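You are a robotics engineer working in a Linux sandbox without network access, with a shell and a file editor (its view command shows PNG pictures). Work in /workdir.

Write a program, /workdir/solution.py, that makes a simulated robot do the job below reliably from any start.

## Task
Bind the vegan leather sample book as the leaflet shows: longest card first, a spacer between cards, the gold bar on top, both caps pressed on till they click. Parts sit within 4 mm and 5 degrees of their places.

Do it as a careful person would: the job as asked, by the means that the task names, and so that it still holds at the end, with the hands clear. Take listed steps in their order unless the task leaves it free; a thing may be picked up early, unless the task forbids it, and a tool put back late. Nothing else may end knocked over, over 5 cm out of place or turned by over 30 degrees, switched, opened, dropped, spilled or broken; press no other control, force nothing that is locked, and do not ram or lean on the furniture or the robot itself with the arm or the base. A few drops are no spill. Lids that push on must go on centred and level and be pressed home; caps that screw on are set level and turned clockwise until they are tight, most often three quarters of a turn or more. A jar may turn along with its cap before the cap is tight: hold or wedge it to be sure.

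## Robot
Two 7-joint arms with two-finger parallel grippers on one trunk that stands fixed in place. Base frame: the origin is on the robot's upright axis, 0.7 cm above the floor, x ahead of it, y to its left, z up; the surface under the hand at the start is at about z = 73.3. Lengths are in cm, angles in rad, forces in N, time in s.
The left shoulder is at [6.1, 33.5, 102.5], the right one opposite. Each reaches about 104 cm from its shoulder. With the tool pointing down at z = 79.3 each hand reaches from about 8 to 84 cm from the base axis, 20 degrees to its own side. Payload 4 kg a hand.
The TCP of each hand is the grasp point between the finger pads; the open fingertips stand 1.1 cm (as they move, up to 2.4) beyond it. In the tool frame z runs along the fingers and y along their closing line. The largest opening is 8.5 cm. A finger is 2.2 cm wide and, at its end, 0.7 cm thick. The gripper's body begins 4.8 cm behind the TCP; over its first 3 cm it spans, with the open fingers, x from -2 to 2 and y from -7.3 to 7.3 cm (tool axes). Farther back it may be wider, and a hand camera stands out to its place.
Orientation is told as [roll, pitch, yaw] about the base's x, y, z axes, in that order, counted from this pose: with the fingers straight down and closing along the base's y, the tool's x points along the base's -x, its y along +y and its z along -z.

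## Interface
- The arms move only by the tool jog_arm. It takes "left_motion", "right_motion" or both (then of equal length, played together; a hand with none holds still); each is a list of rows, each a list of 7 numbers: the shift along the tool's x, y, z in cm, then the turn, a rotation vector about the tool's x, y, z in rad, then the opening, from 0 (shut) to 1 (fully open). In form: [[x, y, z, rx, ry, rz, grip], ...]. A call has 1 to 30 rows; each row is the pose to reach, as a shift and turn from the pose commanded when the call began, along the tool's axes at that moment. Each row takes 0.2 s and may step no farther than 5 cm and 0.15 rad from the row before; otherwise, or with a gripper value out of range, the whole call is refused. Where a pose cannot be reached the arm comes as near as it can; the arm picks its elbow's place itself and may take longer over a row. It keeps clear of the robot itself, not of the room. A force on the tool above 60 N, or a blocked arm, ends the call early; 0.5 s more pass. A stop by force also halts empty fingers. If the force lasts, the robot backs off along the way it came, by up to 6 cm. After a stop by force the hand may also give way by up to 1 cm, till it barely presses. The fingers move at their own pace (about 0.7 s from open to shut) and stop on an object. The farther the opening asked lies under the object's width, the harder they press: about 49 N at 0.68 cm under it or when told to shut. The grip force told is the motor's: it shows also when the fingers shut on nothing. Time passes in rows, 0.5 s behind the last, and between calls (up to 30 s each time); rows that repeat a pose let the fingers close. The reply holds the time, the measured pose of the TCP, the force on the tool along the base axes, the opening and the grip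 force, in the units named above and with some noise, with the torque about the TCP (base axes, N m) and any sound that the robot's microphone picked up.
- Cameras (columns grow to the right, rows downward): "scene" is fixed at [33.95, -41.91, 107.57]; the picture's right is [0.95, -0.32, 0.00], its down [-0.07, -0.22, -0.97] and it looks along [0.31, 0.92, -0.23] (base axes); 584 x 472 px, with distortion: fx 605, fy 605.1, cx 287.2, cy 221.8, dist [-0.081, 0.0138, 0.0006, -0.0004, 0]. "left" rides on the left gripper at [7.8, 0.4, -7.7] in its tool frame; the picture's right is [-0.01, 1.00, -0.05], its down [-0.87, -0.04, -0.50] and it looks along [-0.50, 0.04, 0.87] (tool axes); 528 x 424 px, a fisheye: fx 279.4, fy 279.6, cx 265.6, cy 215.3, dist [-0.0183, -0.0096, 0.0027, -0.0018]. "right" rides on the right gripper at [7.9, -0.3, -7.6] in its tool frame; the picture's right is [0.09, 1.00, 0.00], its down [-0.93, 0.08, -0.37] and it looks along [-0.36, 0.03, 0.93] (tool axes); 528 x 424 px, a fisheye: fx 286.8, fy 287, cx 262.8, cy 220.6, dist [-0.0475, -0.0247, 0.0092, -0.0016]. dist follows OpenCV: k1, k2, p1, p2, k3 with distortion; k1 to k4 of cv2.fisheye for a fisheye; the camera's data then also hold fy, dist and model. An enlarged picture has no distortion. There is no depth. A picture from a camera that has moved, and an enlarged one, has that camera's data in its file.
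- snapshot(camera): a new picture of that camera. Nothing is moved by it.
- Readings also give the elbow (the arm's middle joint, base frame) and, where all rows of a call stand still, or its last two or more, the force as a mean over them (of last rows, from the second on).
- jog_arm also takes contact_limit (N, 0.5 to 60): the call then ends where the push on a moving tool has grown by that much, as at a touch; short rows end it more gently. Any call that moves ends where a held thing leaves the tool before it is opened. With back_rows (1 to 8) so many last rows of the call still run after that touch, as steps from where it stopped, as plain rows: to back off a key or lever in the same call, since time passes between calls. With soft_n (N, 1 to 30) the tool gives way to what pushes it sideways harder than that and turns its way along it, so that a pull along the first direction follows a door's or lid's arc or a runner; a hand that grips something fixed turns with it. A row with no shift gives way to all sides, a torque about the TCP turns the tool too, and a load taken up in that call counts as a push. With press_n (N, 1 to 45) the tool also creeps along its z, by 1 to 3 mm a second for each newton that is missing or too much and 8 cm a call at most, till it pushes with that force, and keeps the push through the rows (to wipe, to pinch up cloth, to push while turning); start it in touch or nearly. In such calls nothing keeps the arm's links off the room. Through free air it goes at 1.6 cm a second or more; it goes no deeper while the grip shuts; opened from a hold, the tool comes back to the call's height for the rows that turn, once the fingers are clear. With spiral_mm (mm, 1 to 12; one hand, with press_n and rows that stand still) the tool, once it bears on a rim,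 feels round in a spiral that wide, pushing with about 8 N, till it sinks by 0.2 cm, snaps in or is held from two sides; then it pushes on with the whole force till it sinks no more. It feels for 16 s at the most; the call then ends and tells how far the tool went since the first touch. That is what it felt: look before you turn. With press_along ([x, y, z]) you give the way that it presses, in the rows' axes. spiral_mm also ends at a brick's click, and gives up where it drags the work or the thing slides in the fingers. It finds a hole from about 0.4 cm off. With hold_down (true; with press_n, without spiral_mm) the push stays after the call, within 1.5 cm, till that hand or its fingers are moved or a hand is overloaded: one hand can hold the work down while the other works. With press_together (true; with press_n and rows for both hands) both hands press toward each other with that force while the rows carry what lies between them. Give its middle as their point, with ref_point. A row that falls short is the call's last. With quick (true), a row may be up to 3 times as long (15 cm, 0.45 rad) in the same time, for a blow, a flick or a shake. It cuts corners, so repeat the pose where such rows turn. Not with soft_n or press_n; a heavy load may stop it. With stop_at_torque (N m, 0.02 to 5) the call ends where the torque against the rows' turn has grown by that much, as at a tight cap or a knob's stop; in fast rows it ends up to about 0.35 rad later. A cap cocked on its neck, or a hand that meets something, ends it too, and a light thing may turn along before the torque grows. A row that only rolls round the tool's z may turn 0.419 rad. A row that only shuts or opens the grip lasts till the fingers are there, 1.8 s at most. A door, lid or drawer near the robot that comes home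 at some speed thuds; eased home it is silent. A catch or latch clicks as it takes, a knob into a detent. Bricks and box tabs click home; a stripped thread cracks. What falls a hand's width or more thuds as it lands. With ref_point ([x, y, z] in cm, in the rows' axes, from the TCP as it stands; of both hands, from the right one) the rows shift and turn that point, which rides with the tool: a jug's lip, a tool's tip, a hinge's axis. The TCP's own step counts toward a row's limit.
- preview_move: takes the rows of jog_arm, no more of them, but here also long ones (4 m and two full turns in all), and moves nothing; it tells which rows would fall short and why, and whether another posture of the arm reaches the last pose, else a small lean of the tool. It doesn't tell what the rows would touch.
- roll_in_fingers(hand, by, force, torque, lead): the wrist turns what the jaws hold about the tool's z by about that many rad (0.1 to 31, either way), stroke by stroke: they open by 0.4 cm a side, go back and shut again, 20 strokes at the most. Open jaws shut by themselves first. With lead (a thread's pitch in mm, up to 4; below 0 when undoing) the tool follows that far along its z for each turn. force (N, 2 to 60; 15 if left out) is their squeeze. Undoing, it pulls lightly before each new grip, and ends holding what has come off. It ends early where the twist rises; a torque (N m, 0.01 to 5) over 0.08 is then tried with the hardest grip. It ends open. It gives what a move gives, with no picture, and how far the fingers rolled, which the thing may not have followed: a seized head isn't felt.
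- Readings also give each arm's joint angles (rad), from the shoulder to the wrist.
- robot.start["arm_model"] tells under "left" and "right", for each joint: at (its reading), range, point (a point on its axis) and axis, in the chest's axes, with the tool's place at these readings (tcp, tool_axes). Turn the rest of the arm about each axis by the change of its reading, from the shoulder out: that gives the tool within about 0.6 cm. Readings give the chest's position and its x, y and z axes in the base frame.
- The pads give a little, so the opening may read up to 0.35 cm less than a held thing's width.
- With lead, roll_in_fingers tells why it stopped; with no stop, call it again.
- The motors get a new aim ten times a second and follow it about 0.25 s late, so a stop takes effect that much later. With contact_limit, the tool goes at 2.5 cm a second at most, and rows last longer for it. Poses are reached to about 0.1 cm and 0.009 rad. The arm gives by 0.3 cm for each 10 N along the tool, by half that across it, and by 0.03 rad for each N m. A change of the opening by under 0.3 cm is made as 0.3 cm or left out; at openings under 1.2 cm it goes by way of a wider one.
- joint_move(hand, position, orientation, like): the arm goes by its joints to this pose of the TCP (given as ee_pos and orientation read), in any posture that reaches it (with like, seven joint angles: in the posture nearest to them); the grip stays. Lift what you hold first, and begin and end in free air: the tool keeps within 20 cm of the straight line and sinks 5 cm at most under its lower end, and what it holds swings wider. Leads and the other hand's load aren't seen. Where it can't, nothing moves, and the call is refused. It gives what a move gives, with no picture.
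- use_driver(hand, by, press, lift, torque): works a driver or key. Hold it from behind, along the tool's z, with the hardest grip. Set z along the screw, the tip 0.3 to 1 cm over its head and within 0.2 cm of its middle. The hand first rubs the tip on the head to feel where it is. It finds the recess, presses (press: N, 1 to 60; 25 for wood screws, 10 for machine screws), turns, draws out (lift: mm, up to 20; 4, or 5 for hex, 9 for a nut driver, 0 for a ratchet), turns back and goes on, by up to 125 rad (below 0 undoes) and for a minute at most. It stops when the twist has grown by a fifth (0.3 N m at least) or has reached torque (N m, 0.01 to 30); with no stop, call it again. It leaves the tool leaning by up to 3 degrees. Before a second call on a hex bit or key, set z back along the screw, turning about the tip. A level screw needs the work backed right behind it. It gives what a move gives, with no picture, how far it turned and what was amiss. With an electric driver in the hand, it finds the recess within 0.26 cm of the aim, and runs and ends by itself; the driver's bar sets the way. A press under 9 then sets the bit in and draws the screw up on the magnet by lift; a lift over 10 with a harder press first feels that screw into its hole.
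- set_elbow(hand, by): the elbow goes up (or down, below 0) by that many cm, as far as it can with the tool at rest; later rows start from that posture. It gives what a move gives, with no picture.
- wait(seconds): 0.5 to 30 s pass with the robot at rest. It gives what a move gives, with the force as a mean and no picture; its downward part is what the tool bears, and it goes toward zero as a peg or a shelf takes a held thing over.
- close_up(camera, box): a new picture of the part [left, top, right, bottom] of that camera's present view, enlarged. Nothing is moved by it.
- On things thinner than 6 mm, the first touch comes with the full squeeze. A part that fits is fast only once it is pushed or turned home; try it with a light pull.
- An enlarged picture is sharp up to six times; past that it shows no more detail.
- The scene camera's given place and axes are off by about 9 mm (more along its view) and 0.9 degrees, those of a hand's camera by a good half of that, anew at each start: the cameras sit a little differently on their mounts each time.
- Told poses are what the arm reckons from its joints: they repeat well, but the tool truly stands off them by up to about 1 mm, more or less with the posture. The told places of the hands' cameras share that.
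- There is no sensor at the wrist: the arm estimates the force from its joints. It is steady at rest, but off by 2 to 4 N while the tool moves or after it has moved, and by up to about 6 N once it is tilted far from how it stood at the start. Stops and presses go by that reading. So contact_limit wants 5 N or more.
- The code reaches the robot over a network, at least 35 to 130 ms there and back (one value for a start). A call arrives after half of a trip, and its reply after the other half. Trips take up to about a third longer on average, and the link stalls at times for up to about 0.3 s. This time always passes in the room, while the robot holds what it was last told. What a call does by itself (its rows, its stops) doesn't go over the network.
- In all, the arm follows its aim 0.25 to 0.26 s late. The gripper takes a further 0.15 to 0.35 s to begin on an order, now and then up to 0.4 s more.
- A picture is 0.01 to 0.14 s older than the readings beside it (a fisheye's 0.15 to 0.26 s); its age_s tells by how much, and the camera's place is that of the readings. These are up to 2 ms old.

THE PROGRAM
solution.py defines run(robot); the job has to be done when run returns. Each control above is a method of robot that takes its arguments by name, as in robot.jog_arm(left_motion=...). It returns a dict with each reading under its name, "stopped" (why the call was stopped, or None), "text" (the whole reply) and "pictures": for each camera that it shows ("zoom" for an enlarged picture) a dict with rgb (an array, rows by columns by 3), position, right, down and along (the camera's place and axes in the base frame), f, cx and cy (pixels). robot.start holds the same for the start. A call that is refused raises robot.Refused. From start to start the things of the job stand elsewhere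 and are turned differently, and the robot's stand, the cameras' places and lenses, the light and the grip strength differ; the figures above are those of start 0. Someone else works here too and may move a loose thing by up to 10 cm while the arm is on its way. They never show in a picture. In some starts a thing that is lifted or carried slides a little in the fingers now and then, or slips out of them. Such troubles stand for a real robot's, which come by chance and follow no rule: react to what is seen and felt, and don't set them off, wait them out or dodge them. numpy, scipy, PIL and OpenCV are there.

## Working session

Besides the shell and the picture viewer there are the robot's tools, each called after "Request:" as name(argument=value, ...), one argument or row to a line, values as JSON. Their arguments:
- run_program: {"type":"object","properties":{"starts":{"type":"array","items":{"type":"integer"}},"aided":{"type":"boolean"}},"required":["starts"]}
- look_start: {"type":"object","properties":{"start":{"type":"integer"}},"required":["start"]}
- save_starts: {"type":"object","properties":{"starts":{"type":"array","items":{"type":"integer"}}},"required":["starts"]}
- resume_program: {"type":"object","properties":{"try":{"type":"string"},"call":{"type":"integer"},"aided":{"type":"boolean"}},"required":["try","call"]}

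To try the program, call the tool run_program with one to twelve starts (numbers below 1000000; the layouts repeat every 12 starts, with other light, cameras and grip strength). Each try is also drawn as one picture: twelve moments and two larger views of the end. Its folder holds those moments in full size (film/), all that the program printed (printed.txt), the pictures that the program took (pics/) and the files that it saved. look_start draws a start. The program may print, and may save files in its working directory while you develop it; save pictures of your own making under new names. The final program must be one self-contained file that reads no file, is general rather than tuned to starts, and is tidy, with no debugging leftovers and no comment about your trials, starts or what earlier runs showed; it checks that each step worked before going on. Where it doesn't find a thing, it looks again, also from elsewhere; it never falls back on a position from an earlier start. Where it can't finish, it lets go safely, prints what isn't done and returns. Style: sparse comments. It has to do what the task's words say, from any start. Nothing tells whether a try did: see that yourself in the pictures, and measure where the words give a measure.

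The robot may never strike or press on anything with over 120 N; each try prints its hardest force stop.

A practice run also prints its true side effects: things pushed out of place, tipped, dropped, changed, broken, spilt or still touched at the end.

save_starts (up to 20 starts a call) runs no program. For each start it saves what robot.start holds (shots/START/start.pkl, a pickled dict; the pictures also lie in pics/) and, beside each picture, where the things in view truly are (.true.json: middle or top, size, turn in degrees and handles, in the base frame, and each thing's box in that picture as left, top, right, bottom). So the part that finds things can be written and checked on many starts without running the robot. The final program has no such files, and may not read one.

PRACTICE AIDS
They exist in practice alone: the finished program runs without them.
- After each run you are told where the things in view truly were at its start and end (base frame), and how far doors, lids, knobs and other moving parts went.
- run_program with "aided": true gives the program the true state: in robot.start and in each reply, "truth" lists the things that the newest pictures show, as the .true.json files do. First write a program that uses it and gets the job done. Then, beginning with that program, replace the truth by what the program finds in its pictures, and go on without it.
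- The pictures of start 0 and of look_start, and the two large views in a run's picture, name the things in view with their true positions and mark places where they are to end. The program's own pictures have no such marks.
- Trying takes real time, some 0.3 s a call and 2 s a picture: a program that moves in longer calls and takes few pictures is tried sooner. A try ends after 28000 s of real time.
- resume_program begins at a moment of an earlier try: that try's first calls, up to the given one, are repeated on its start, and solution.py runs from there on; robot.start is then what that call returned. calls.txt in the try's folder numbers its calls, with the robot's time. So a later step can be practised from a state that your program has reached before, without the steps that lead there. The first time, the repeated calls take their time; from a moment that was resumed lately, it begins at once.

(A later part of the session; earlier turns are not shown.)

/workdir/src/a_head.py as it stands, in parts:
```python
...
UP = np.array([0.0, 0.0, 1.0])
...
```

```bash
cd /workdir; cat src/e_bench.py src/f_grasp.py; cat tmp/ev.py tmp/mm.py tmp/v.py; cat build.sh
```

```text
# ---------------------------------------------------------------- the bench

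def best_apart(parts, distance):
    kept = []
    for part in sorted(parts, key=lambda p: -p.quality):
        if all(norm((part.p - other.p)[:2]) > distance for other in kept):
            kept.append(part)
    return kept


class Bench:
    """What is known of the things on the table, and the looks that tell it."""

    def __init__(self, hand):
        self.hand = hand
        self.scale, self.table_z, self.tray_z = 1.0, TABLE_ABOUT, TABLE_ABOUT + TRAY_HEIGHT
        self.white = self.table_hue = self.posts = None
        self.parts, self.bound = [], []

    def aloft(self, p):
        return np.append(p[:2], self.posts.p[2] + ALOFT)

    def on_posts(self, part, below):
        """The part as it lies on the posts, on top of those below."""
        height = sum(THICK[p.kind] for p in [*below, part])
        return replace(part, p=self.posts.at([0, 0, height - POST_HEIGHT]), R=self.posts.R)

    def obstacles(self):
        """Points on the posts, the base and what is bound so far."""
        base = BOARD[:, :3] + [POST_INSET - BASE_LENGTH / 2, 0, -POST_HEIGHT]
        shafts = [HOLES - down * UP for down in np.arange(0, POST_HEIGHT, 0.5)]
        book = [footprint(self.on_posts(part, self.bound[:k])) for k, part in enumerate(self.bound)]
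        return np.vstack([self.posts.at(np.vstack([base, base - UP, *shafts])), *book])

    def overviews(self):
        """Pictures of the whole table, each time from other places."""
        for ahead, left in ((0, 0), (-6, 8), (4, -8)):
            views = []
            for y in (20, 45, 70)[::1 if self.hand.p[1] < 45 else -1]:
                p, R = np.array([60 + ahead, y + left, self.table_z + 33]), leaning(0, 0.26)
                if self.hand.reaches(p, R):
                    self.hand.travel(p, R)
                    views += [self.hand.look(np.array([x, y, self.tray_z]), 19) for x in (54, 77)]
            yield views

    def searches(self, place):
        """Pictures from both sides of a place, then of the whole table."""
        bearing = self.hand.arm.bearing(place)
        place, views = np.append(place[:2], self.tray_z), []
        for side in (-9, 9):
            p, R = place + yawed(bearing) @ [-8, side, 15], leaning(bearing, LEAN)
            if self.hand.reaches(p, R):
                self.hand.travel(p, R)
                views.append(self.hand.look(place, 19))
        yield views
        yield from self.overviews()

    def get_acquainted(self):
        """Looks over the table, then at the thickest cluster of strips from all sides."""
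        hand = self.hand

        def strips_in(view):
            strips = find_strips(view, view.middle(self.tray_z), 20, np.linspace(0.84, 1.2, 6))
            return [s for s in strips if s.quality > 0.85]

        for views in self.overviews():
            seen = [strips_in(view) for view in views]
            clusters = [(view, [t for t in strips if norm(t.p - s.p) < 12.5])
                        for view, strips in zip(views, seen) for s in strips]
            if clusters:
                break
        else:
            raise Trouble("the parts were not found")
        colours = [face_colour(view, s) for view, strips in zip(views, seen) for s in strips]
        self.white = np.median(sorted(colours, key=lambda c: -c[2])[:7], axis=0)
        self.table_hue = commonest_hue(np.vstack([view.image[view.clear > 0][::15] for view in views[::2]]))

        def dark(view, strips):
            return [s for s in strips if self.is_dark(face_colour(view, s))]

        first, cluster = max(((view, dark(view, c)) for view, c in clusters), key=lambda c: len(c[1]))
        middle = np.mean([s.p for s in cluster], axis=0)
        around, sightings = [first], [cluster]
        for heading, lean, height in ((0, 0.1, 14), (1.3, 0.78, 11), (0, 0.5, 9), (-1.3, 0.78, 11), (-1.9, 0.18, 14)):
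            R = leaning(heading, lean)
            p = middle + height * UP - 5 * R[:, 2] * [1, 1, 0]
            if hand.reaches(p, R):
                hand.travel(p, R)
                around.append(hand.look(middle, 11))
                sightings.append(dark(around[-1], strips_in(around[-1])))
        hand.mount, self.scale, places = calibrate(around, sightings, hand.mount, self.scale)
        log("cal", hand.mount, self.scale, [len(s) for s in sightings], len(places))
        if len(places) < 3:
            raise Trouble("the camera could not be calibrated")
        self.tray_z = float(np.median(places, axis=0)[2])
        self.table_z = self.tray_z - TRAY_HEIGHT * self.scale
        for view in views:
            view.set_mount(hand.mount)
        self.find_base(chain([views], self.overviews()))
        self.take_stock(views)

    def is_dark(self, colour):
        return colour.mean() < 0.56 * self.white.mean()

    def is_gold(self, colour):
        return colour[2] / colour[:2].mean() < 0.87 * self.white[2] / self.white[:2].mean()

    def true_to_scale(self, view, part):
        """The part moved along the line of sight till it has the kit's scale."""
        return replace(part, p=view.p + (part.p - view.p) * self.scale / part.scale, scale=self.scale)

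    def is_loose(self, view, part):
        """Whether it lies about, and is neither on the posts nor drawn on the leaflet."""
        around = colours_along(view, part, RIM, 4)
        paper = share_of(around[around.mean(1) > 0.65 * self.white.mean()], hue(self.white), 0.1)
        paper *= np.sum(around.mean(1) > 0.65 * self.white.mean()) / max(len(around), 1)
        axes = self.posts.at(HOLES) if part.kind == "cap" else [self.posts.p]
        seen_at = view.slid_to(part.p, self.posts.p[2]) if part.kind == "cap" else part.p
        bound = any(norm((seen_at - axis)[:2]) < 0.6 for axis in axes)
        if paper > 0.1: log("paper", part, paper)
        return paper < 0.3 and not bound and part.p[2] > self.table_z - 0.8

    def parts_in(self, view, middle, half):
        heights = np.linspace(self.table_z + 0.3, max(self.tray_z, middle[2]), 4)
        sizes = (view.p[2] - middle[2]) / (view.p[2] - heights)
        parts = []
        for strip in find_strips(view, middle, half, self.scale * np.unique(np.round(sizes / 0.03) * 0.03)):
            colour = face_colour(view, strip)
            strip = self.true_to_scale(view, strip)
            card = None if self.is_dark(colour * 1.3) else as_card(view, strip)
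            if card and card.quality > 0.82:
                parts.append(self.true_to_scale(view, card))
            elif self.is_gold(colour):
                parts.append(replace(strip, kind="bar"))
            elif self.is_dark(colour):
                parts.append(replace(strip, kind="spacer"))
        middle = view.slid_to(middle, self.table_z + THICK["cap"] * self.scale)
        parts += find_caps(view, middle, half, self.scale, self.white, self.table_hue)
        return [part for part in parts if self.is_loose(view, part)]

    def forget(self, place):
        self.parts = [part for part in self.parts if norm((part.p - place)[:2]) > 1.4]

    def remember(self, seen):
        for part in seen:
            self.forget(part.p)
        self.parts += best_apart(seen, 1.4)

    def take_stock(self, views):
        self.remember([part for view in views for part in self.parts_in(view, view.middle(self.tray_z), 24)])
        for p in self.parts: log("stock", p)

    def find_base(self, searches):
        z = self.table_z + BASE_HEIGHT * self.scale
        for views in searches:
            boards = [board for view in views for board in
                      find_boards(view, view.middle(z), 26, self.scale, self.white, self.table_hue)]
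            log("boards", *boards)
            for board in best_apart(boards, 2)[:2]:
                if board.quality < 0.6 * max(b.quality for b in boards):
                    break
                ahead = self.posts.R[:, 0] if self.posts else [1, 0, 0]
                for way in sorted((board, board.reversed()), key=lambda b: -b.R[:, 0] @ ahead):
                    if self.measure_posts(replace(way, p=way.at([BASE_LENGTH / 2 - POST_INSET, 0, POST_HEIGHT]))):
                        return
        raise Trouble("the base was not found")

    def measure_posts(self, about):
        """Sights the posts' tips from two sides."""
        hand, views, sighted = self.hand, [], []
        bearing = hand.arm.bearing(about.p)
        for back, side in ((6, -4), (6, 4), (12, 0)):
            p, R = about.p + yawed(bearing) @ [-back, side, ALOFT], leaning(bearing, LEAN)
            if len(views) < 2 and hand.reaches(p, R):
                hand.travel(p, R)
                view = hand.look(about.p, 3.5)
                tips = find_tips(view, about, 1.3)
                if tips:
                    views.append(view)
                    sighted.append(tips)
        if len(views) < 2:
            return False
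        rays = [tips.p - view.p for view, tips in zip(views, sighted)]
        shares = np.linalg.lstsq(np.column_stack([rays[0], -rays[1]]), views[1].p - views[0].p, rcond=None)[0]
        tips = fit(views, replace(sighted[0], p=views[0].p + shares[0] * rays[0]), TIPS, rise=0.5, reaches=FINE)
        log("posts", about, tips, tips.p[2] - (BASE_HEIGHT + POST_HEIGHT) * self.scale)
        if tips.quality < 0.5 or abs(tips.p[2] - about.p[2]) > 0.8:
            return False
        self.posts = tips
        self.table_z = tips.p[2] - (BASE_HEIGHT + POST_HEIGHT) * self.scale
        return True


# ---------------------------------------------------------------- grasps

@dataclass
class Grasp:
    part: Part
    p: np.ndarray
    R: np.ndarray
    opening: float
    merit: float


def length_of(part):
    return LENGTHS[part.rank] if part.kind == "card" else STRIP


def width_of(part):
    return part.scale * (2 * CAP_RADIUS if part.kind == "cap" else WIDTH)


def footprint(part):
    if part.kind == "cap":
        return part.at(RIM[:, :3])
    return part.at(rectangle(STRIP / 2 - length_of(part), STRIP / 2, WIDTH / 2, step=0.1)[:, :3])


def heel(opening):
    """The pads' lowest corner in the tool's frame."""
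    return np.array([-1.1, 0, finger_reach(opening)])


def clearance(p, R, opening, points):
    """How near the fingers, their links and the gripper's body come to these points."""
    q = (points - p) @ R
    q[:, 1] = abs(q[:, 1])
    w, z = opening / 2, finger_reach(opening)
    boxes = np.array([[(-1.1, w, z - 4), (1.1, w + 1.3, z)], [(-2, 0, -8), (2, w + 3.3, z - 3.9)],
                      [(-4, 0, -30), (10, 6, -7.5)]])
    return min(np.linalg.norm(q - np.clip(q, low, high), axis=1).min() for low, high in boxes)


def grasp_at(bench, part, x):
    """The pads across the part at x, each opened into the middle of the gap beside it."""
    width = width_of(part)
    corner = part.p + part.R @ [x - 0.35, 0, -THICK[part.kind] * part.scale - 0.35]
    corner[2] = max(corner[2], bench.table_z + (0.15 if part.kind == "cap" else -0.1))
    others = [footprint(other) for other in bench.parts if norm((other.p - part.p)[:2]) > 1.2]
    near = (np.vstack([np.zeros((1, 3)), *others]) - part.p) @ part.R
    ys = near[(abs(near[:, 0] - x - 0.2) < 1.4) & (near[:, 2] > -0.9), 1]
    gaps = np.array([np.min(side * ys[side * ys > 0], initial=9) for side in (1, -1)]) - width / 2
    room = np.clip((gaps - FINGER) / 2, 0.15, 0.5)
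    room = np.minimum(room, room.min() + 0.2)
    R = part.R @ leaning(0, LEAN)
    p = corner + part.R[:, 1] * (room[0] - room[1]) / 2 - R @ heel(width)
    opening = width + room.sum()
    merit = min(gaps.min(), 2) + 3 * min(clearance(p, R, opening, bench.obstacles()), 1.2)
    return Grasp(part, p, R, opening, merit)


def grasps_of(bench, part):
    """Ways to take the part, each with what speaks against it."""
    if part.kind == "card":
        end = (STRIP / 2 - length_of(part)) * part.scale
        balance = min(end / 2 + 0.8, -2.2)
        return [(grasp_at(bench, part, x), 0.3 * abs(x - balance))
                for x in balance + np.arange(-4, 2.1, 1) if end + 1 < x < -2]
    if part.kind == "cap":
        bearing = bench.hand.arm.bearing(part.p)
        return [(grasp_at(bench, replace(part, R=yawed(bearing + a)), 0), 0.2 * abs(a))
                for a in np.radians(np.arange(-90, 91, 15))]
    return [(grasp_at(bench, way, 0), 0.1 * abs(wrap(way.yaw - bench.posts.yaw)))
            for way in (part, part.reversed())]


def best_grasp(bench, parts):
    options = [option for part in parts for option in grasps_of(bench, part)]
    for grasp, _ in sorted(options, key=lambda option: option[1] - option[0].merit):
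        if bench.hand.reaches(grasp.p, grasp.R) and bench.hand.reaches(bench.aloft(grasp.p), grasp.R):
            return grasp
    raise Trouble("it is out of reach")
import sys,glob,re
for d in sorted(glob.glob('/workdir/runs/%s_start*'%sys.argv[1]),key=lambda d:int(d.split('start')[1])):
    t=open(d+'/printed.txt').read();out=[];cur='';n=0
    for l in t.splitlines():
        m=re.match(r'  #(\d+)',l)
        if m: n=m.group(1)
        if l.startswith('====='): cur=l[6:].replace(' ','')
        elif l.startswith(('TROUBLE','NOT','AGAIN','Traceback','clicked','Not done','DONE')) or 'Error' in l or 'Trouble:' in l or 'REFUSED' in l: out.append(f'[{cur}#{n} {l[:13] if l.startswith("clicked") else l[:50].strip()}]')
        elif 'stopped' in l: out.append(f'[{cur}#{n} STOP {l.split("stopped")[1].split(":")[-1][:24]}]')
        if 'heard' in l and m and 'snap' not in l: out.append(f'[#{n} {l[l.index("heard"):][:30]}]')
    s=' '.join(out)
    print(d.split('/')[-1],n,s[:900]+(' ...' if len(s)>900 else ''))
import sys,cv2,numpy as np,glob,re
# mm.py run ncols size [scene|left] call numbers/ranges...
run=sys.argv[1]; n=int(sys.argv[2]); S=int(sys.argv[3]);args=sys.argv[4:]
cam=args.pop(0) if args[0] in('scene','left') else ''
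files=sorted(glob.glob('/workdir/runs/%s/pics/*zoom.png'%run),key=lambda f:int(f.split('/')[-1].split('_')[0]))
calls=re.findall(r'#(\d+) pic (\w+)',open('/workdir/runs/%s/printed.txt'%run).read())
if len(files)!=len(calls): print('mismatch',len(files),len(calls));files=files[-len(calls):]
al={int(c):f for (c,k),f in zip(calls,files) if k.startswith(cam)}
fs=[]
for a in args:
    lo,hi=(a.split('-')*2)[:2]; fs+=[(k,al[k]) for k in sorted(al) if int(lo)<=k<=int(hi)]
fs=fs[:n*(1600//S)]
M=np.zeros((S*((len(fs)+n-1)//n),S*n,3),np.uint8)
for k,(c,f) in enumerate(fs):
    i=cv2.imread(f);s=S/max(i.shape[:2]);i=cv2.resize(i,None,fx=s,fy=s,interpolation=cv2.INTER_AREA)[:S,:S]
    y,x=k//n*S,k%n*S
    M[y:y+i.shape[0],x:x+i.shape[1]]=i
    cv2.putText(M,str(c),(x+5,y+16),0,0.5,(0,0,255),1)
cv2.imwrite('/workdir/tmp/a.png',M)
import sys,time;sys.path.insert(0,'/workdir/tmp')
from data import *
import glob
for f in sorted(glob.glob('/workdir/src/[a-y]_*.py')): exec(compile(open(f).read(),f,'exec'))
np.set_printoptions(suppress=True,precision=3,linewidth=170)
def V(p,m=np.zeros(6)): return View(p,p['tp'],p['tR'],p['w'],m)
def draw(v,items,up=1):
    im=v.image.copy();im[v.clear==0]*=np.array([0.6,1.3,0.6]);im=np.clip(im,0,255).astype(np.uint8)
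    im=cv2.resize(im,None,fx=up,fy=up,interpolation=cv2.INTER_CUBIC if up>1 else cv2.INTER_AREA)
    for part,o,txt in items:
        for u in (v.project(part.at(o[:,:3]))+0.5)*up-0.5:
            if 0<=u[0]<im.shape[1]-1 and 0<=u[1]<im.shape[0]-1: im[int(round(u[1])),int(round(u[0]))]=(255,0,255)
        u=v.project(part.p)*up;cv2.putText(im,txt,(int(u[0])-20,int(u[1])),0,0.4,(0,255,0),1)
    return im
#!/bin/bash
cd /workdir; cat src/[a-z]_*.py > solution.py; python3 -m py_compile solution.py
```

View /workdir/start0/pics/000_scene.png

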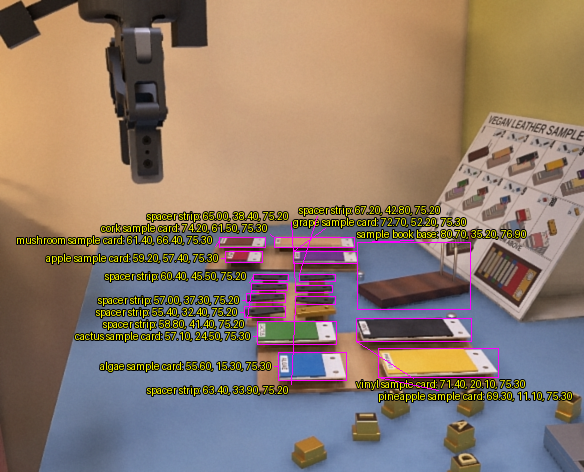

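```bash
cd /workdir; python3 tmp/ev.py 014; awk '/===== cap/{f=1} f' runs/014_start36/printed.txt | cut -c1-230 | head -90
```

```text
014_start36 561 [spacer6#456 NOT ON TOP] [bar7#509 STOP  the force on the tool c] [bar7#509 AGAIN lower] [cap#533 STOP  the arm was blocked; th] [cap#534 STOP  the arm was blocked; th] [cap#534 clicked True ] [cap#555 STOP  the arm was blocked; th] [cap#556 STOP  the arm was blocked (ha] [cap#556 clicked False]
014_start38 577 [spacer5#380 AGAIN over] [spacer5#387 AGAIN over] [bar7#503 AGAIN over] [bar7#514 AGAIN lower] [cap#523 NOT THERE <cap [86.64 66.11 74.81] yaw 7.0 tilt 0.] [cap#526 NOT THERE <cap [87.64 67.91 74.81] yaw 22.8 tilt 0] [cap#530 NOT THERE <cap [88.15 31.55 74.81] yaw -1.4 tilt 0] [cap#539 NOT THERE <cap [91.38 31.05 74.81] yaw -1.7 tilt 0] [cap#542 NOT THERE <cap [91.37 34.67 74.81] yaw 0.8 tilt 0.] [cap#559 NOT THERE <cap [93.28 34.12 74.81] yaw 0.4 tilt 0.] [cap#562 NOT THERE <cap [93.3  30.87 74.81] yaw -1.7 tilt 0] [cap#565 NOT THERE <cap [89.76 31.77 74.81] yaw -1.2 tilt 0] [cap#565 TROUBLE it is out of reach] [cap#567 TROUBLE it is out of reach] [cap#569 TROUBLE it is out of reach] [cap#571 TROUBLE it is out of reach] [cap#573 TROUBLE it is out of reach] [cap#575 TROUBLE it is out of reach] [cap#577 Traceback (most recent call last):] [cap#577 <run_path>.Trouble: it is out of reach]
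014_start39 628 [spacer1#189 AGAIN over] [spacer1#196 AGAIN over] [spacer3#311 AGAIN over] [spacer3#318 AGAIN over] [spacer4#380 AGAIN over] [spacer5#444 AGAIN over] [spacer5#451 AGAIN over] [spacer6#522 NOT ON TOP] [bar7#572 AGAIN over] [bar7#579 AGAIN over] [cap#597 NOT THERE <cap [86.43 46.09 75.29] yaw 8.9 tilt 0.] [cap#600 NOT THERE <cap [83.67 45.75 75.29] yaw 8.9 tilt 0.] [cap#604 NOT THERE <cap [83.24 75.13 75.29] yaw 28.3 tilt 0] [cap#607 NOT THERE <cap [79.53 76.54 75.29] yaw 0.3 tilt 0.] [cap#610 NOT THERE <cap [80.11 78.38 75.29] yaw 31.1 tilt 0] [cap#616 TROUBLE it is out of reach] [cap#618 TROUBLE it is out of reach] [cap#620 TROUBLE it is out of reach] [cap#622 TROUBLE it is out of reach] [cap#624 TROUBLE it is out of reach] [cap#626 TROUBLE it is out of reach] [cap#628 Traceback (most recent call last):] [cap#628 <run_path>.Trouble: it is out of reach]
014_start43 521 [spacer5#391 NOT ON TOP] [bar7#501 AGAIN over] [bar7#508 AGAIN over] [bar7#509 TROUBLE a pose is out of reach] [bar7#511 TROUBLE it is out of reach] [bar7#513 TROUBLE it is out of reach] [bar7#515 TROUBLE it is out of reach] [bar7#517 TROUBLE it is out of reach] [bar7#519 TROUBLE it is out of reach] [bar7#521 Traceback (most recent call last):] [bar7#521 <run_path>.Trouble: it is out of reach]
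014_start44 183 [card0#66 TROUBLE a pose is out of reach] [card0#89 TROUBLE a pose is out of reach] [card0#112 TROUBLE a pose is out of reach] [card0#135 TROUBLE a pose is out of reach] [card0#158 TROUBLE a pose is out of reach] [card0#181 TROUBLE a pose is out of reach] [card0#183 Traceback (most recent call last):] [card0#183 <run_path>.Trouble: a pose is out of reach]
014_start46 557 [bar7#487 AGAIN over] [bar7#494 AGAIN over] [bar7#509 NOT ON TOP] [cap#526 clicked True ] [cap#551 clicked True ]
===== cap
  #516 joint_move [79.2, 23.78, 84.14] F [-0.5, 1.3, 0.4] w 6.43 0.0 q [0.1, 0.9, -0.0, 1.3, -0.0, 0.4, 0.0]
  #517 wait [79.2, 23.79, 84.16] F [-0.6, 1.0, 0.1] w 6.43 0.1 q [0.1, 0.9, -0.0, 1.3, -0.0, 0.4, 0.0]
  #518 pic left 109
seen <cap [79.79 23.73 74.43] yaw -1.3 tilt 0.0 0.0 s0.987 q0.96>
  #519 jog_arm [79.19, 23.81, 78.23] F [1.0, 0.6, 1.0] w 2.53 0.1 q [0.1, 1.0, -0.0, 1.3, -0.0, 0.3, 0.0]
  #520 wait [79.2, 23.81, 78.23] F [0.9, 0.4, 0.9] w 2.53 0.1 q [0.1, 1.0, -0.0, 1.3, -0.0, 0.3, 0.0]
  #521 pic left 110
close <cap [79.79 23.72 74.43] yaw -7.6 tilt 0.0 0.0 s0.989 q1.00>
grasp 5.600 2.481
  #522 jog_arm [79.21, 23.83, 77.88] F [0.6, -0.1, 0.2] w 2.53 0.0 q [0.1, 1.0, -0.0, 1.3, -0.0, 0.3, 0.0]
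  #523 jog_arm [79.17, 23.83, 76.05] F [0.9, 1.2, 1.0] w 2.53 0.0 q [0.1, 1.0, -0.0, 1.3, -0.0, 0.3, 0.0]
  #524 jog_arm [79.16, 23.83, 76.08] F [2.1, 1.4, 0.4] w 1.47 67.0 q [0.1, 1.0, -0.0, 1.3, -0.0, 0.3, 0.0]
  #525 jog_arm [79.15, 23.86, 84.16] F [0.6, 0.3, -1.7] w 1.47 67.0 q [0.1, 0.9, -0.0, 1.3, -0.0, 0.4, 0.0]
  #526 joint_move [80.3, 33.54, 84.07] F [1.3, 0.1, 0.0] w 1.47 66.5 q [0.0, 0.9, 0.0, 1.3, 0.0, 0.4, -0.1]
  #527 wait [80.31, 33.62, 84.12] F [0.2, 0.3, 0.9] w 1.47 66.4 q [0.0, 0.9, 0.0, 1.3, 0.0, 0.4, -0.1]
  #528 pic left 111
tips <posts [87.12 35.66 80.55] yaw 3.3 tilt 0.0 0.0 s0.987 q0.97>
posts now <posts [87.13 35.66 80.55] yaw 3.2 tilt -0.0 0.0 s0.987 q1.00>
held <cap [80.95 33.65 82.47] yaw 3.2 tilt -0.0 -0.2 s0.987 q1.00> <cap [80.94 33.67 82.47] yaw 3.2 tilt -0.0 -0.2 s0.986 q0.94>
  #529 jog_arm [86.54, 33.95, 83.64] F [0.3, 0.7, 0.0] w 1.47 66.7 q [0.0, 1.0, 0.0, 1.0, 0.0, 0.6, -0.1]
  #530 jog_arm [86.63, 33.95, 82.87] F [0.4, 0.1, 0.3] w 1.47 67.2 q [0.0, 1.1, 0.0, 1.0, 0.0, 0.6, -0.1]
  #531 jog_arm [86.74, 33.93, 82.71] F [-4.0, 0.6, 12.0] w 1.47 67.0 q [0.0, 1.1, 0.0, 1.0, 0.0, 0.6, -0.1]
  #532 jog_arm [87.13, 33.96, 82.7] F [-4.1, 0.6, 21.6] w 1.47 67.3 q [0.0, 1.1, 0.0, 1.0, 0.0, 0.6, -0.1]
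  #533 jog_arm [87.59, 33.99, 82.66] F [-1.0, 0.6, 2.1] w 1.47 66.9 q [0.0, 1.1, 0.0, 1.0, 0.0, 0.5, -0.1] stops so far: 1 stopped in row 10 (left hand): the arm was blocked; the commanded pose is now the measured one
  #534 jog_arm [89.57, 34.1, 82.37] F [-1.1, 0.3, 2.7] w 1.47 67.2 q [0.0, 1.1, 0.0, 1.0, 0.0, 0.4, -0.1] heard: snap stops so far: 2 stopped in row 10 (left hand): the arm was blocked; the commanded pose is now the measured one
clicked True clock: 750.4|left_ee_pos: [89.57, 34.1, 82.37]|left_orientation: [0.011, 0.647, -3.079]|left_wrist_force: [-1.1, 0.3, 2.7]|left_mean force: [-0.4, 1.09, 24.08]|left_torque: [-0.22, -0.3, -0.06]|left_g
  #535 jog_arm [89.53, 34.14, 82.14] F [1.7, 0.3, 0.6] w 2.05 0.0 q [0.0, 1.1, 0.0, 1.0, 0.0, 0.4, -0.1] stops so far: 2
  #536 jog_arm [89.28, 34.17, 83.89] F [1.4, 0.7, -0.6] w 2.05 0.1 q [0.0, 1.1, 0.0, 1.0, 0.0, 0.4, -0.1] stops so far: 2
  #537 pic scene 112
===== cap
  #538 joint_move [75.04, 44.22, 84.17] F [0.4, 0.0, -0.2] w 2.05 0.0 q [-0.2, 0.8, -0.0, 1.5, 0.0, 0.3, 0.0] stops so far: 2
  #539 wait [75.06, 44.21, 84.09] F [0.3, 0.1, -0.5] w 2.05 0.1 q [-0.2, 0.8, -0.0, 1.5, 0.0, 0.3, 0.0] stops so far: 2
  #540 pic left 112
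seen <cap [75.62 44.27 74.43] yaw -3.0 tilt 0.0 0.0 s0.987 q0.96>
  #541 jog_arm [75.02, 44.18, 78.22] F [-0.7, 1.2, -0.4] w 2.43 0.0 q [-0.2, 0.9, -0.0, 1.5, 0.0, 0.2, 0.0] stops so far: 2
  #542 wait [75.03, 44.19, 78.25] F [-0.6, 1.1, -0.4] w 2.43 0.0 q [-0.2, 0.9, -0.0, 1.5, 0.0, 0.2, 0.0] stops so far: 2
  #543 pic left 113
close <cap [75.58 44.24 74.43] yaw 8.8 tilt 0.0 -0.0 s0.989 q0.98>
grasp 5.600 2.481
  #544 jog_arm [74.94, 44.13, 77.78] F [0.8, 0.6, -0.2] w 2.43 0.1 q [-0.2, 0.9, -0.0, 1.5, 0.0, 0.2, 0.0] stops so far: 2
  #545 jog_arm [74.96, 44.13, 76.01] F [1.0, 0.4, -1.1] w 2.43 0.0 q [-0.2, 0.9, -0.0, 1.5, 0.0, 0.2, 0.0] stops so far: 2
  #546 jog_arm [74.96, 44.13, 76.01] F [1.1, 0.4, -1.0] w 1.47 66.4 q [-0.2, 0.9, -0.0, 1.5, 0.0, 0.2, 0.0] stops so far: 2
  #547 jog_arm [74.93, 44.14, 84.21] F [-0.9, 0.2, -1.3] w 1.47 67.0 q [-0.2, 0.8, -0.0, 1.5, 0.0, 0.3, 0.0] stops so far: 2
  #548 joint_move [80.14, 36.95, 84.13] F [0.3, 2.1, 0.1] w 1.47 66.5 q [-0.1, 0.9, -0.0, 1.3, 0.0, 0.4, -0.0] stops so far: 2
  #549 wait [80.16, 36.95, 84.14] F [0.3, 1.9, -0.2] w 1.47 66.4 q [-0.1, 0.9, -0.0, 1.3, 0.0, 0.4, -0.0] stops so far: 2
  #550 pic left 114
tips <posts [87.93 35.79 80.55] yaw 1.2 tilt 0.0 0.0 s0.987 q0.66>
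posts now <posts [87.88 35.77 80.55] yaw -0.2 tilt -0.0 0.0 s0.987 q0.62>
held <cap [80.79 36.99 82.56] yaw 3.2 tilt 0.1 -0.2 s0.987 q0.98> <cap [80.82 37.04 82.56] yaw 4.1 tilt 0.1 -0.2 s0.987 q0.85>
  #551 jog_arm [87.23, 37.48, 83.52] F [-0.5, 0.2, -0.7] w 1.47 65.8 q [-0.1, 1.1, -0.1, 0.9, 0.0, 0.6, 0.1] stops so far: 2
  #552 jog_arm [87.22, 37.45, 82.79] F [1.3, -0.8, 0.8] w 1.47 66.6 q [-0.1, 1.1, -0.1, 0.9, 0.0, 0.6, 0.1] stops so far: 2
  #553 jog_arm [87.43, 37.43, 82.64] F [-3.5, -0.4, 12.3] w 1.47 67.0 q [-0.1, 1.1, -0.1, 0.9, 0.0, 0.6, 0.1] stops so far: 2
  #554 jog_arm [87.71, 37.45, 82.61] F [-4.6, 0.4, 21.9] w 1.47 67.0 q [-0.1, 1.1, -0.1, 0.9, 0.0, 0.6, 0.1] stops so far: 2
  #555 jog_arm [88.18, 37.51, 82.6] F [-2.0, -0.7, 1.2] w 1.47 66.7 q [-0.1, 1.1, -0.1, 0.9, 0.0, 0.5, 0.1] stops so far: 3 stopped in row 10 (left hand): the arm was blocked; the commanded pose is now the measured one
  #556 jog_arm [90.14, 37.52, 82.34] F [-1.8, -0.2, 2.1] w 1.47 66.6 q [-0.1, 1.1, -0.1, 0.9, 0.0, 0.4, 0.1] stops so far: 4 stopped in row 10 (left hand): the arm was blocked (hand on something outside); the commanded pose is now
clicked False clock: 784.9|left_ee_pos: [90.14, 37.52, 82.34]|left_orientation: [-0.005, 0.653, 3.14]|left_wrist_force: [-1.8, -0.2, 2.1]|left_mean force: [-1.8, -0.56, 23.73]|left_torque: [-0.18, -0.37, 0.04]|left
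  #557 jog_arm [90.13, 37.52, 82.12] F [-0.4, 0.5, -1.1] w 2.05 0.1 q [-0.1, 1.1, -0.1, 0.9, 0.0, 0.4, 0.1] heard: snap stops so far: 4
  #558 jog_arm [89.87, 37.53, 83.92] F [1.1, 1.0, -0.6] w 2.05 0.1 q [-0.1, 1.1, -0.1, 1.0, 0.0, 0.5, 0.1] stops so far: 4
  #559 pic scene 115
  #560 wait [89.88, 37.54, 83.92] F [0.9, 0.9, -0.7] w 2.05 0.0 q [-0.1, 1.1, -0.1, 1.0, 0.0, 0.5, 0.1] stops so far: 4
  #561 pic left 115
cpu 23.006742866
                                                                                                                                                                                                                                      
```

```bash
cd /workdir; ls runs | tail -22; for d in runs/012_*; do echo $d; awk '/===== cap/{f=1} f' $d/printed.txt | awk '/^held/{g=1} /=====/{g=0} g' | cut -c1-100,140-200 | head -24; done | head -70
```

```text
006_start2
006_start3
006_start5
006_start6
006_start7
006_start8
006_start9
007_start0
008_start0
009_start0
010_start0
011_start0
012_start0
012_start1
012_start7
013_start0
014_start36
014_start38
014_start39
014_start43
014_start44
014_start46
runs/012_start0
held <cap [81.65 33.63 82.65] yaw 4.1 tilt -0.0 0.0 s0.984 q1.00> <cap [81.65 33.68 82.65] yaw -4.1 s [87.03 35.65 80.68] yaw 4.1 tilt -0.0 0.0 s0.986 q1.00> <po
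  #517 jog_arm [86.52, 33.93, 83.76] F [-1.4, -0.6, 1.7] w 1.44 48.6 q [0.0, 1.0, 0.0, 0.9, 0.0, 0.6
  #518 pic scene 102
  #519 jog_arm [86.48, 33.94, 83.57] F [-0.5, 0.3, 2.3] w 1.44 48.7 q [0.0, 1.0, 0.0, 1.0, 0.0, 0.6,
press [-0.027  0.005 -0.245] [-0.5  0.3  2.3]
  #520 jog_arm [86.54, 33.88, 83.33] F [0.2, 0.1, 2.8] w 1.44 48.9 q [0.0, 1.1, 0.0, 1.0, 0.0, 0.6, 
press [ 0.033 -0.055 -0.485] [0.2 0.1 2.8]
  #521 jog_arm [86.51, 33.89, 83.07] F [0.1, 0.0, 3.4] w 1.44 48.4 q [0.0, 1.1, 0.0, 1.0, 0.0, 0.6, 
press [ 0.003 -0.045 -0.745] [0.1 0.  3.4]
  #522 jog_arm [86.52, 33.91, 82.85] F [0.2, -0.1, 3.8] w 1.44 48.8 q [0.0, 1.1, 0.0, 1.0, 0.0, 0.6,
press [ 0.013 -0.025 -0.965] [ 0.2 -0.1  3.8]
  #523 jog_arm [86.56, 33.9, 82.84] F [-1.0, -0.1, 7.2] w 1.44 48.8 q [0.0, 1.1, 0.0, 1.0, 0.0, 0.6,
press [ 0.053 -0.035 -0.975] [-1.  -0.1  7.2]
  #524 jog_arm [86.59, 33.86, 82.83] F [-2.5, -0.1, 9.2] w 1.44 48.6 q [0.0, 1.1, 0.0, 1.0, 0.0, 0.6
press [ 0.083 -0.075 -0.985] [-2.5 -0.1  9.2]
  #525 jog_arm [86.58, 33.86, 82.82] F [-2.5, -0.3, 11.1] w 1.44 48.9 q [0.0, 1.1, 0.0, 1.0, 0.0, 0.
press [ 0.073 -0.075 -0.995] [-2.5 -0.3 11.1]
  #526 jog_arm [86.82, 33.91, 82.76] F [-4.5, -0.5, 18.8] w 1.44 49.3 q [0.0, 1.1, 0.0, 0.9, 0.0, 0.
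press [ 0.313 -0.025 -1.055] [-4.5 -0.5 18.8]
  #527 jog_arm [86.86, 33.91, 82.76] F [-5.4, -0.5, 21.4] w 1.44 49.1 q [0.0, 1.1, 0.0, 0.9, 0.0, 0.
press [ 0.353 -0.025 -1.055] [-5.4 -0.5 21.4]
  #528 jog_arm [87.07, 33.9, 82.73] F [-5.9, -1.3, 32.4] w 1.44 48.7 q [0.0, 1.1, 0.0, 1.0, 0.0, 0.6
press [ 0.563 -0.035 -1.085] [-5.9 -1.3 32.4]
  #529 pic scene 102
runs/012_start1
held <cap [77.28 39.42 83.45] yaw 6.9 tilt -0.1 0.0 s0.931 q1.00> <cap [77.29 39.49 83.45] yaw 6.8 t [82.54 41.74 81.52] yaw 6.9 tilt -0.0 0.0 s0.933 q1.00> <pos
  #514 jog_arm [82.08, 40.03, 84.64] F [-2.1, -3.5, 1.3] w 1.35 43.1 q [-0.1, 0.9, 0.0, 1.2, 0.0, 0.
  #515 pic scene 102
  #516 jog_arm [82.1, 40.03, 84.38] F [-2.6, -2.4, 0.5] w 1.35 42.5 q [-0.1, 0.9, 0.0, 1.2, 0.0, 0.5
press [ 0.032 -0.049 -0.254] [-2.6 -2.4  0.5]
  #517 jog_arm [82.08, 40.07, 84.14] F [-0.6, -2.1, 1.8] w 1.35 43.1 q [-0.1, 0.9, 0.0, 1.2, 0.0, 0.
press [ 0.012 -0.009 -0.494] [-0.6 -2.1  1.8]
  #518 jog_arm [82.1, 40.08, 83.9] F [-0.3, -1.5, 2.0] w 1.35 42.6 q [-0.1, 0.9, 0.0, 1.2, 0.0, 0.5,
press [ 0.032  0.001 -0.734] [-0.3 -1.5  2. ]
  #519 jog_arm [82.08, 40.06, 83.7] F [-0.6, -2.8, 2.2] w 1.35 42.6 q [-0.1, 0.9, 0.0, 1.2, 0.0, 0.5
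press [ 0.012 -0.019 -0.934] [-0.6 -2.8  2.2]
  #520 jog_arm [82.09, 40.07, 83.69] F [-1.8, -2.7, 5.5] w 1.35 42.2 q [-0.1, 0.9, 0.0, 1.2, 0.0, 0.
press [ 0.022 -0.009 -0.944] [-1.8 -2.7  5.5]
  #521 jog_arm [82.1, 40.09, 83.68] F [-3.0, -2.9, 7.8] w 1.35 42.8 q [-0.1, 0.9, 0.0, 1.2, 0.0, 0.5
press [ 0.032  0.011 -0.954] [-3.  -2.9  7.8]
  #522 jog_arm [82.13, 40.09, 83.68] F [-4.0, -2.8, 9.7] w 1.35 42.3 q [-0.1, 0.9, 0.0, 1.2, 0.0, 0.
press [ 0.062  0.011 -0.954] [-4.  -2.8  9.7]
  #523 jog_arm [82.27, 40.1, 83.58] F [-6.0, -4.4, 19.1] w 1.35 43.0 q [-0.1, 0.9, 0.0, 1.2, 0.0, 0.
press [ 0.202  0.021 -1.054] [-6.  -4.4 19.1]
  #524 jog_arm [82.48, 40.12, 83.6] F [-6.2, -4.0, 21.3] w 1.35 42.7 q [-0.1, 1.0, 0.0, 1.2, 0.0, 0.
press [ 0.412  0.041 -1.034] [-6.2 -4.  21.3]
  #525 jog_arm [82.63, 40.13, 83.58] F [-5.9, -2.8, 31.9] w 1.35 42.5 q [-0.1, 1.0, 0.0, 1.2, 0.0, 0
press [ 0.562  0.051 -1.054] [-5.9 -2.8 31.9]
  #526 pic scene 102
runs/012_start7
```

```bash
cd /workdir; for d in runs/01[2-4]_*; do echo -n "$d "; grep -m1 '^posts <' $d/printed.txt | sed 's/.*> <posts//' | cut -c1-60; done; cat tmp/data.py
```

```text
runs/012_start0  [87.04 35.65 80.68] yaw 3.9 tilt -0.0 -0.0 s0.986 q1.00> 73
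runs/012_start1  [82.29 41.74 81.52] yaw 6.5 tilt -0.0 -0.0 s0.933 q0.67> 74
runs/012_start7 runs/013_start0 runs/014_start36  [86.97 35.64 80.55] yaw 3.7 tilt -0.0 -0.0 s0.987 q1.00> 73
runs/014_start38  [78.06 47.35 81.21] yaw -18.7 tilt 0.0 -0.0 s1.032 q1.00> 7
runs/014_start39  [75.11 53.8  81.01] yaw 14.6 tilt -0.0 0.0 s0.923 q1.00> 74
runs/014_start43  [78.14 39.93 81.03] yaw -75.1 tilt 0.0 0.0 s0.966 q0.72> 73
runs/014_start44  [71.9  43.97 82.04] yaw -85.5 tilt 0.0 0.0 s0.957 q1.00> 74
runs/014_start46  [75.07 55.74 82.27] yaw 3.8 tilt 0.0 -0.0 s1.036 q0.69> 74.
import pickle,glob,numpy as np,cv2
def load():
    D={}
    for f in sorted(glob.glob('/workdir/runs/006_start*/ex.pkl'))+['/workdir/runs/005_start16/ex.pkl']:
        D[int(f.split('start')[1].split('/')[0])]=pickle.load(open(f,'rb'))
    return dict(sorted(D.items()))
def grid(ims,n,out='/workdir/tmp/a.png',labels=None):
    H=max(i.shape[0] for i in ims);W=max(i.shape[1] for i in ims)
    M=np.zeros((H*((len(ims)+n-1)//n),W*n,3),np.uint8)
    for k,i in enumerate(ims):
        y,x=k//n*H,k%n*W
        if i.ndim==2: i=np.dstack([i]*3)
        M[y:y+i.shape[0],x:x+i.shape[1]]=np.clip(i[:,:,::-1],0,255)
        if labels is not None: cv2.putText(M,str(labels[k]),(x+4,y+14),0,0.45,(0,0,255),1)
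    cv2.imwrite(out,M)
```

```bash
cd /workdir; cp solution.py tmp/sol_014.py; cat > solution.py <<'EOF'
import numpy as np
from scipy.spatial.transform import Rotation
np.set_printoptions(suppress=True, precision=3, linewidth=200)
FD=np.diag([-1.,1,-1]);UP=np.array([0,0,1.])
def pose(r): return np.array(r["left_ee_pos"],float), Rotation.from_euler("xyz",r["left_orientation"]).as_matrix()@FD
tw=lambda R:Rotation.from_matrix(R).as_rotvec()
tn=lambda v:Rotation.from_rotvec(v).as_matrix()
def run(robot):
    p0,R0=pose(robot.start); ap,aR=p0.copy(),R0.copy(); p,R=p0,R0
    lead=np.zeros(3); ff=np.zeros(3)
    for k in range(14):
        e=(p0-p)*[1,1,0]
        q=ap-0.4*UP+1.0*e
        S=tn(1.0*tw(R0@R.T))@aR
        way=np.concatenate([aR.T@(q-ap),tw(aR.T@S)])
        r=robot.jog_arm(left_motion=[[*map(float,way*t),0] for t in (0.5,1,1)])
        ap,aR=q,S
        p,R=pose(r)
        odd=[l for l in r["text"].splitlines() if not l.startswith(("left_","right_","chest","clock"))]
        print(k,"aim",ap-p0,tw(aR@R0.T),"at",p-p0,tw(R@R0.T),r["left_wrist_force"],r["left_torque"],odd)
        if r["stopped"] or r["left_wrist_force"][2]>42: break
    robot.close_up(camera="scene",box=[420,190,510,300])
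EOF
```

```text
(no output)
```

Request:
resume_program(
  try="014_start36",
  call=530,
)

```text
start 36: the program ran to its end; ended at 750 s after 10 calls; force stops 0; side effects: sb cap1 is still touched; picture: runs/015_start36/film.png
truly, at the start (base frame, cm): sample book base middle [80.7, 35.2, 76.9], turned -86.0 degrees; cork sample card middle [74.2, 61.5, 75.3], turned -111.0 degrees; spacer strip middle [60.4, 45.5, 75.2], turned -23.0 degrees; vinyl sample card middle [71.4, 20.1, 75.3], turned -107.0 degrees; spacer strip middle [58.8, 41.4, 75.2], turned -16.0 degrees; pineapple sample card middle [69.3, 11.1, 75.3], turned -107.0 degrees; spacer strip middle [57.0, 37.3, 75.2], turned -11.0 degrees; grape sample card middle [72.7, 52.2, 75.3], turned -111.0 degrees; spacer strip middle [55.4, 32.4, 75.2], turned 174.0 degrees; cactus sample card middle [57.1, 24.5, 75.3], turned -107.0 degrees; spacer strip middle [67.3, 42.8, 75.2], turned -12.0 degrees; mushroom sample card middle [61.4, 66.4, 75.3], turned -111.0 degrees; spacer strip middle [65.0, 38.3, 75.2], turned 164.0 degrees; algae sample card middle [55.6, 15.3, 75.3], turned -107.0 degrees; spacer strip middle [63.4, 33.9, 75.2], turned 147.0 degrees; apple sample card middle [59.2, 57.4, 75.3], turned -111.0 degrees
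truly, at the end (base frame, cm): sample book base middle [81.0, 35.1, 76.9], turned -86.0 degrees; cork sample card middle [80.9, 35.1, 75.3], turned -86.0 degrees; spacer strip middle [87.3, 35.6, 75.4], turned -86.0 degrees; vinyl sample card middle [81.5, 35.2, 75.9], turned -86.0 degrees; spacer strip middle [87.3, 35.5, 78.1], turned -86.0 degrees; pineapple sample card middle [82.2, 35.2, 76.4], turned -86.0 degrees; spacer strip middle [87.3, 35.6, 77.1], turned -86.0 degrees; grape sample card middle [82.8, 35.3, 76.9], turned -86.0 degrees; spacer strip middle [87.3, 35.5, 78.7], turned 94.0 degrees; cactus sample card middle [83.4, 35.2, 77.4], turned -86.0 degrees; spacer strip middle [87.3, 35.6, 76.0], turned -86.0 degrees; mushroom sample card middle [84.1, 35.3, 78.0], turned -86.0 degrees; spacer strip middle [87.4, 35.6, 77.6], turned 94.0 degrees; algae sample card middle [84.7, 35.4, 78.5], turned -86.0 degrees; spacer strip middle [87.4, 35.6, 76.5], turned 94.0 degrees; apple sample card middle [85.3, 35.5, 79.1], turned -86.0 degrees
0 aim [ 0.   0.  -0.4] [0. 0. 0.] at [ 0.    0.   -0.17] [0. 0. 0.] [-1.1, -0.1, 2.7] [0.06, 0.05, 0.06] ["left joints allow a turn about the tool's z of: [3.665, -3.491]"]
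1 aim [ 0.   0.  -0.8] [0. 0. 0.] at [ 0.05  0.   -0.17] [ 0.    -0.004 -0.   ] [-2.9, 0.3, 6.8] [-0.01, 0.05, -0.02] ["left joints allow a turn about the tool's z of: [3.665, -3.491]"]
2 aim [-0.05  0.   -1.2 ] [-0.     0.004  0.   ] at [ 0.03 -0.02 -0.17] [ 0.003 -0.006 -0.   ] [-2.5, 0.6, 9.5] [-0.08, -0.04, -0.06] ["left joints allow a turn about the tool's z of: [3.665, -3.491]"]
3 aim [-0.08  0.02 -1.6 ] [-0.003  0.01   0.   ] at [ 0.14 -0.02 -0.13] [ 0.001  0.    -0.001] [-4.0, 0.1, 13.6] [-0.07, 0.04, 0.13] ["left joints allow a turn about the tool's z of: [3.665, -3.491]"]
4 aim [-0.22  0.04 -2.  ] [-0.004  0.01   0.002] at [ 0.1  -0.02 -0.15] [ 0.002 -0.005 -0.001] [-3.9, 0.4, 16.7] [-0.1, 0.15, 0.07] ["left joints allow a turn about the tool's z of: [3.665, -3.491]"]
5 aim [-0.32  0.06 -2.4 ] [-0.006  0.015  0.003] at [ 0.11 -0.01 -0.15] [-0.005 -0.005  0.008] [-3.9, 0.0, 19.9] [-0.12, 0.12, 0.06] ["left joints allow a turn about the tool's z of: [3.665, -3.491]"]
6 aim [-0.43  0.07 -2.8 ] [-0.001  0.02  -0.005] at [ 0.09 -0.02 -0.17] [-0.    -0.012 -0.002] [-3.5, 0.3, 23.4] [-0.16, 0.08, -0.01] ["left joints allow a turn about the tool's z of: [3.665, -3.491]"]
7 aim [-0.52  0.09 -3.2 ] [-0.001  0.032 -0.003] at [ 0.14 -0.03 -0.16] [ 0.001  0.    -0.004] [-3.4, 0.5, 26.4] [-0.15, -0.16, -0.04] ["left joints allow a turn about the tool's z of: [3.665, -3.491]"]
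8 aim [-0.66  0.12 -3.6 ] [-0.002  0.032  0.001] at [ 0.09  0.02 -0.15] [-0.004 -0.006  0.002] [-2.0, 0.3, 2.2] [0.09, -0.16, -0.05] ["left joints allow a turn about the tool's z of: [3.665, -3.491]", 'stops so far: 1', 'stopped in row 3 (left hand): the arm was blocked; the commanded pose is now the measured one']
```

```bash
cd /workdir; grep -h -B2 -A2 snap runs/012_start0/printed.txt runs/012_start1/printed.txt runs/014_start46/printed.txt | grep -v '^press' | sed 's/q \[[^]]*\]//' | cut -c1-200; grep -h -A0 '#528\|#525' runs/012_start[01]/printed.txt | sed 's/q \[[^]]*\]//'; tail -14 runs/012_start0/calls.txt | cut -c1-250; python3 tmp/mm.py 014_start46 3 520 528-557
```

```text
  #525 jog_arm [86.58, 33.86, 82.82] F [-2.5, -0.3, 11.1] w 1.44 48.9 
  #526 jog_arm [86.82, 33.91, 82.76] F [-4.5, -0.5, 18.8] w 1.44 49.3  heard: snap
  #527 jog_arm [86.86, 33.91, 82.76] F [-5.4, -0.5, 21.4] w 1.44 49.1 
--
  #522 jog_arm [82.13, 40.09, 83.68] F [-4.0, -2.8, 9.7] w 1.35 42.3 
  #523 jog_arm [82.27, 40.1, 83.58] F [-6.0, -4.4, 19.1] w 1.35 43.0  heard: snap
  #524 jog_arm [82.48, 40.12, 83.6] F [-6.2, -4.0, 21.3] w 1.35 42.7 
--
  #524 jog_arm [74.66, 54.03, 85.32] F [0.7, 1.0, 0.5] w 1.56 47.9 
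  #525 jog_arm [74.72, 54.03, 84.61] F [-0.3, -0.3, 0.2] w 1.56 47.3 
  #526 jog_arm [74.78, 54.04, 84.33] F [-4.0, -0.9, 12.3] w 1.56 48.2  heard: snap
clicked True clock: 740.3|left_ee_pos: [74.78, 54.04, 84.33]|left_orientation: [0.0, 0.529, -3.072]|left_wrist_force: [-4.0, -0.9, 12.3]|left_mean force: [-3.43, -0.84, 9.87]|left_torque: [-0.07, 0.08
  #527 jog_arm [74.76, 54.03, 84.34] F [0.2, 0.2, -0.1] w 2.13 0.0 
--
  #549 jog_arm [74.53, 57.61, 84.56] F [-0.7, 0.8, -1.2] w 1.56 47.8 
  #550 jog_arm [74.68, 57.63, 84.37] F [-4.3, -1.1, 12.4] w 1.56 48.0 
  #551 jog_arm [74.79, 57.65, 84.28] F [-6.2, -2.3, 21.8] w 1.56 47.7  heard: snap
clicked True clock: 780.5|left_ee_pos: [74.79, 57.65, 84.28]|left_orientation: [-0.004, 0.539, -3.127]|left_wrist_force: [-6.2, -2.3, 21.8]|left_mean force: [-6.04, -2.17, 20.27]|left_torque: [-0.18, 
  #552 jog_arm [74.79, 57.74, 84.27] F [-0.2, 0.4, 0.2] w 2.13 0.0 
  #525 jog_arm [86.58, 33.86, 82.82] F [-2.5, -0.3, 11.1] w 1.44 48.9 
--
  #528 jog_arm [87.07, 33.9, 82.73] F [-5.9, -1.3, 32.4] w 1.44 48.7 
--
  #525 jog_arm [82.63, 40.13, 83.58] F [-5.9, -2.8, 31.9] w 1.35 42.5 
--
  #528 jog_arm [82.72, 40.14, 83.61] F [0.2, -4.3, 1.0] w 2.08 0.0 
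557 717.6 s jog_arm
558 718.8 s jog_arm
559 719.9 s jog_arm
560 721.0 s jog_arm
561 722.2 s jog_arm
562 723.3 s jog_arm
563 724.5 s jog_arm
564 724.5 s close_up
565 725.3 s jog_arm
566 726.9 s jog_arm
567 727.8 s jog_arm
568 728.8 s wait
569 728.9 s close_up
570 729.0 s close_up
```

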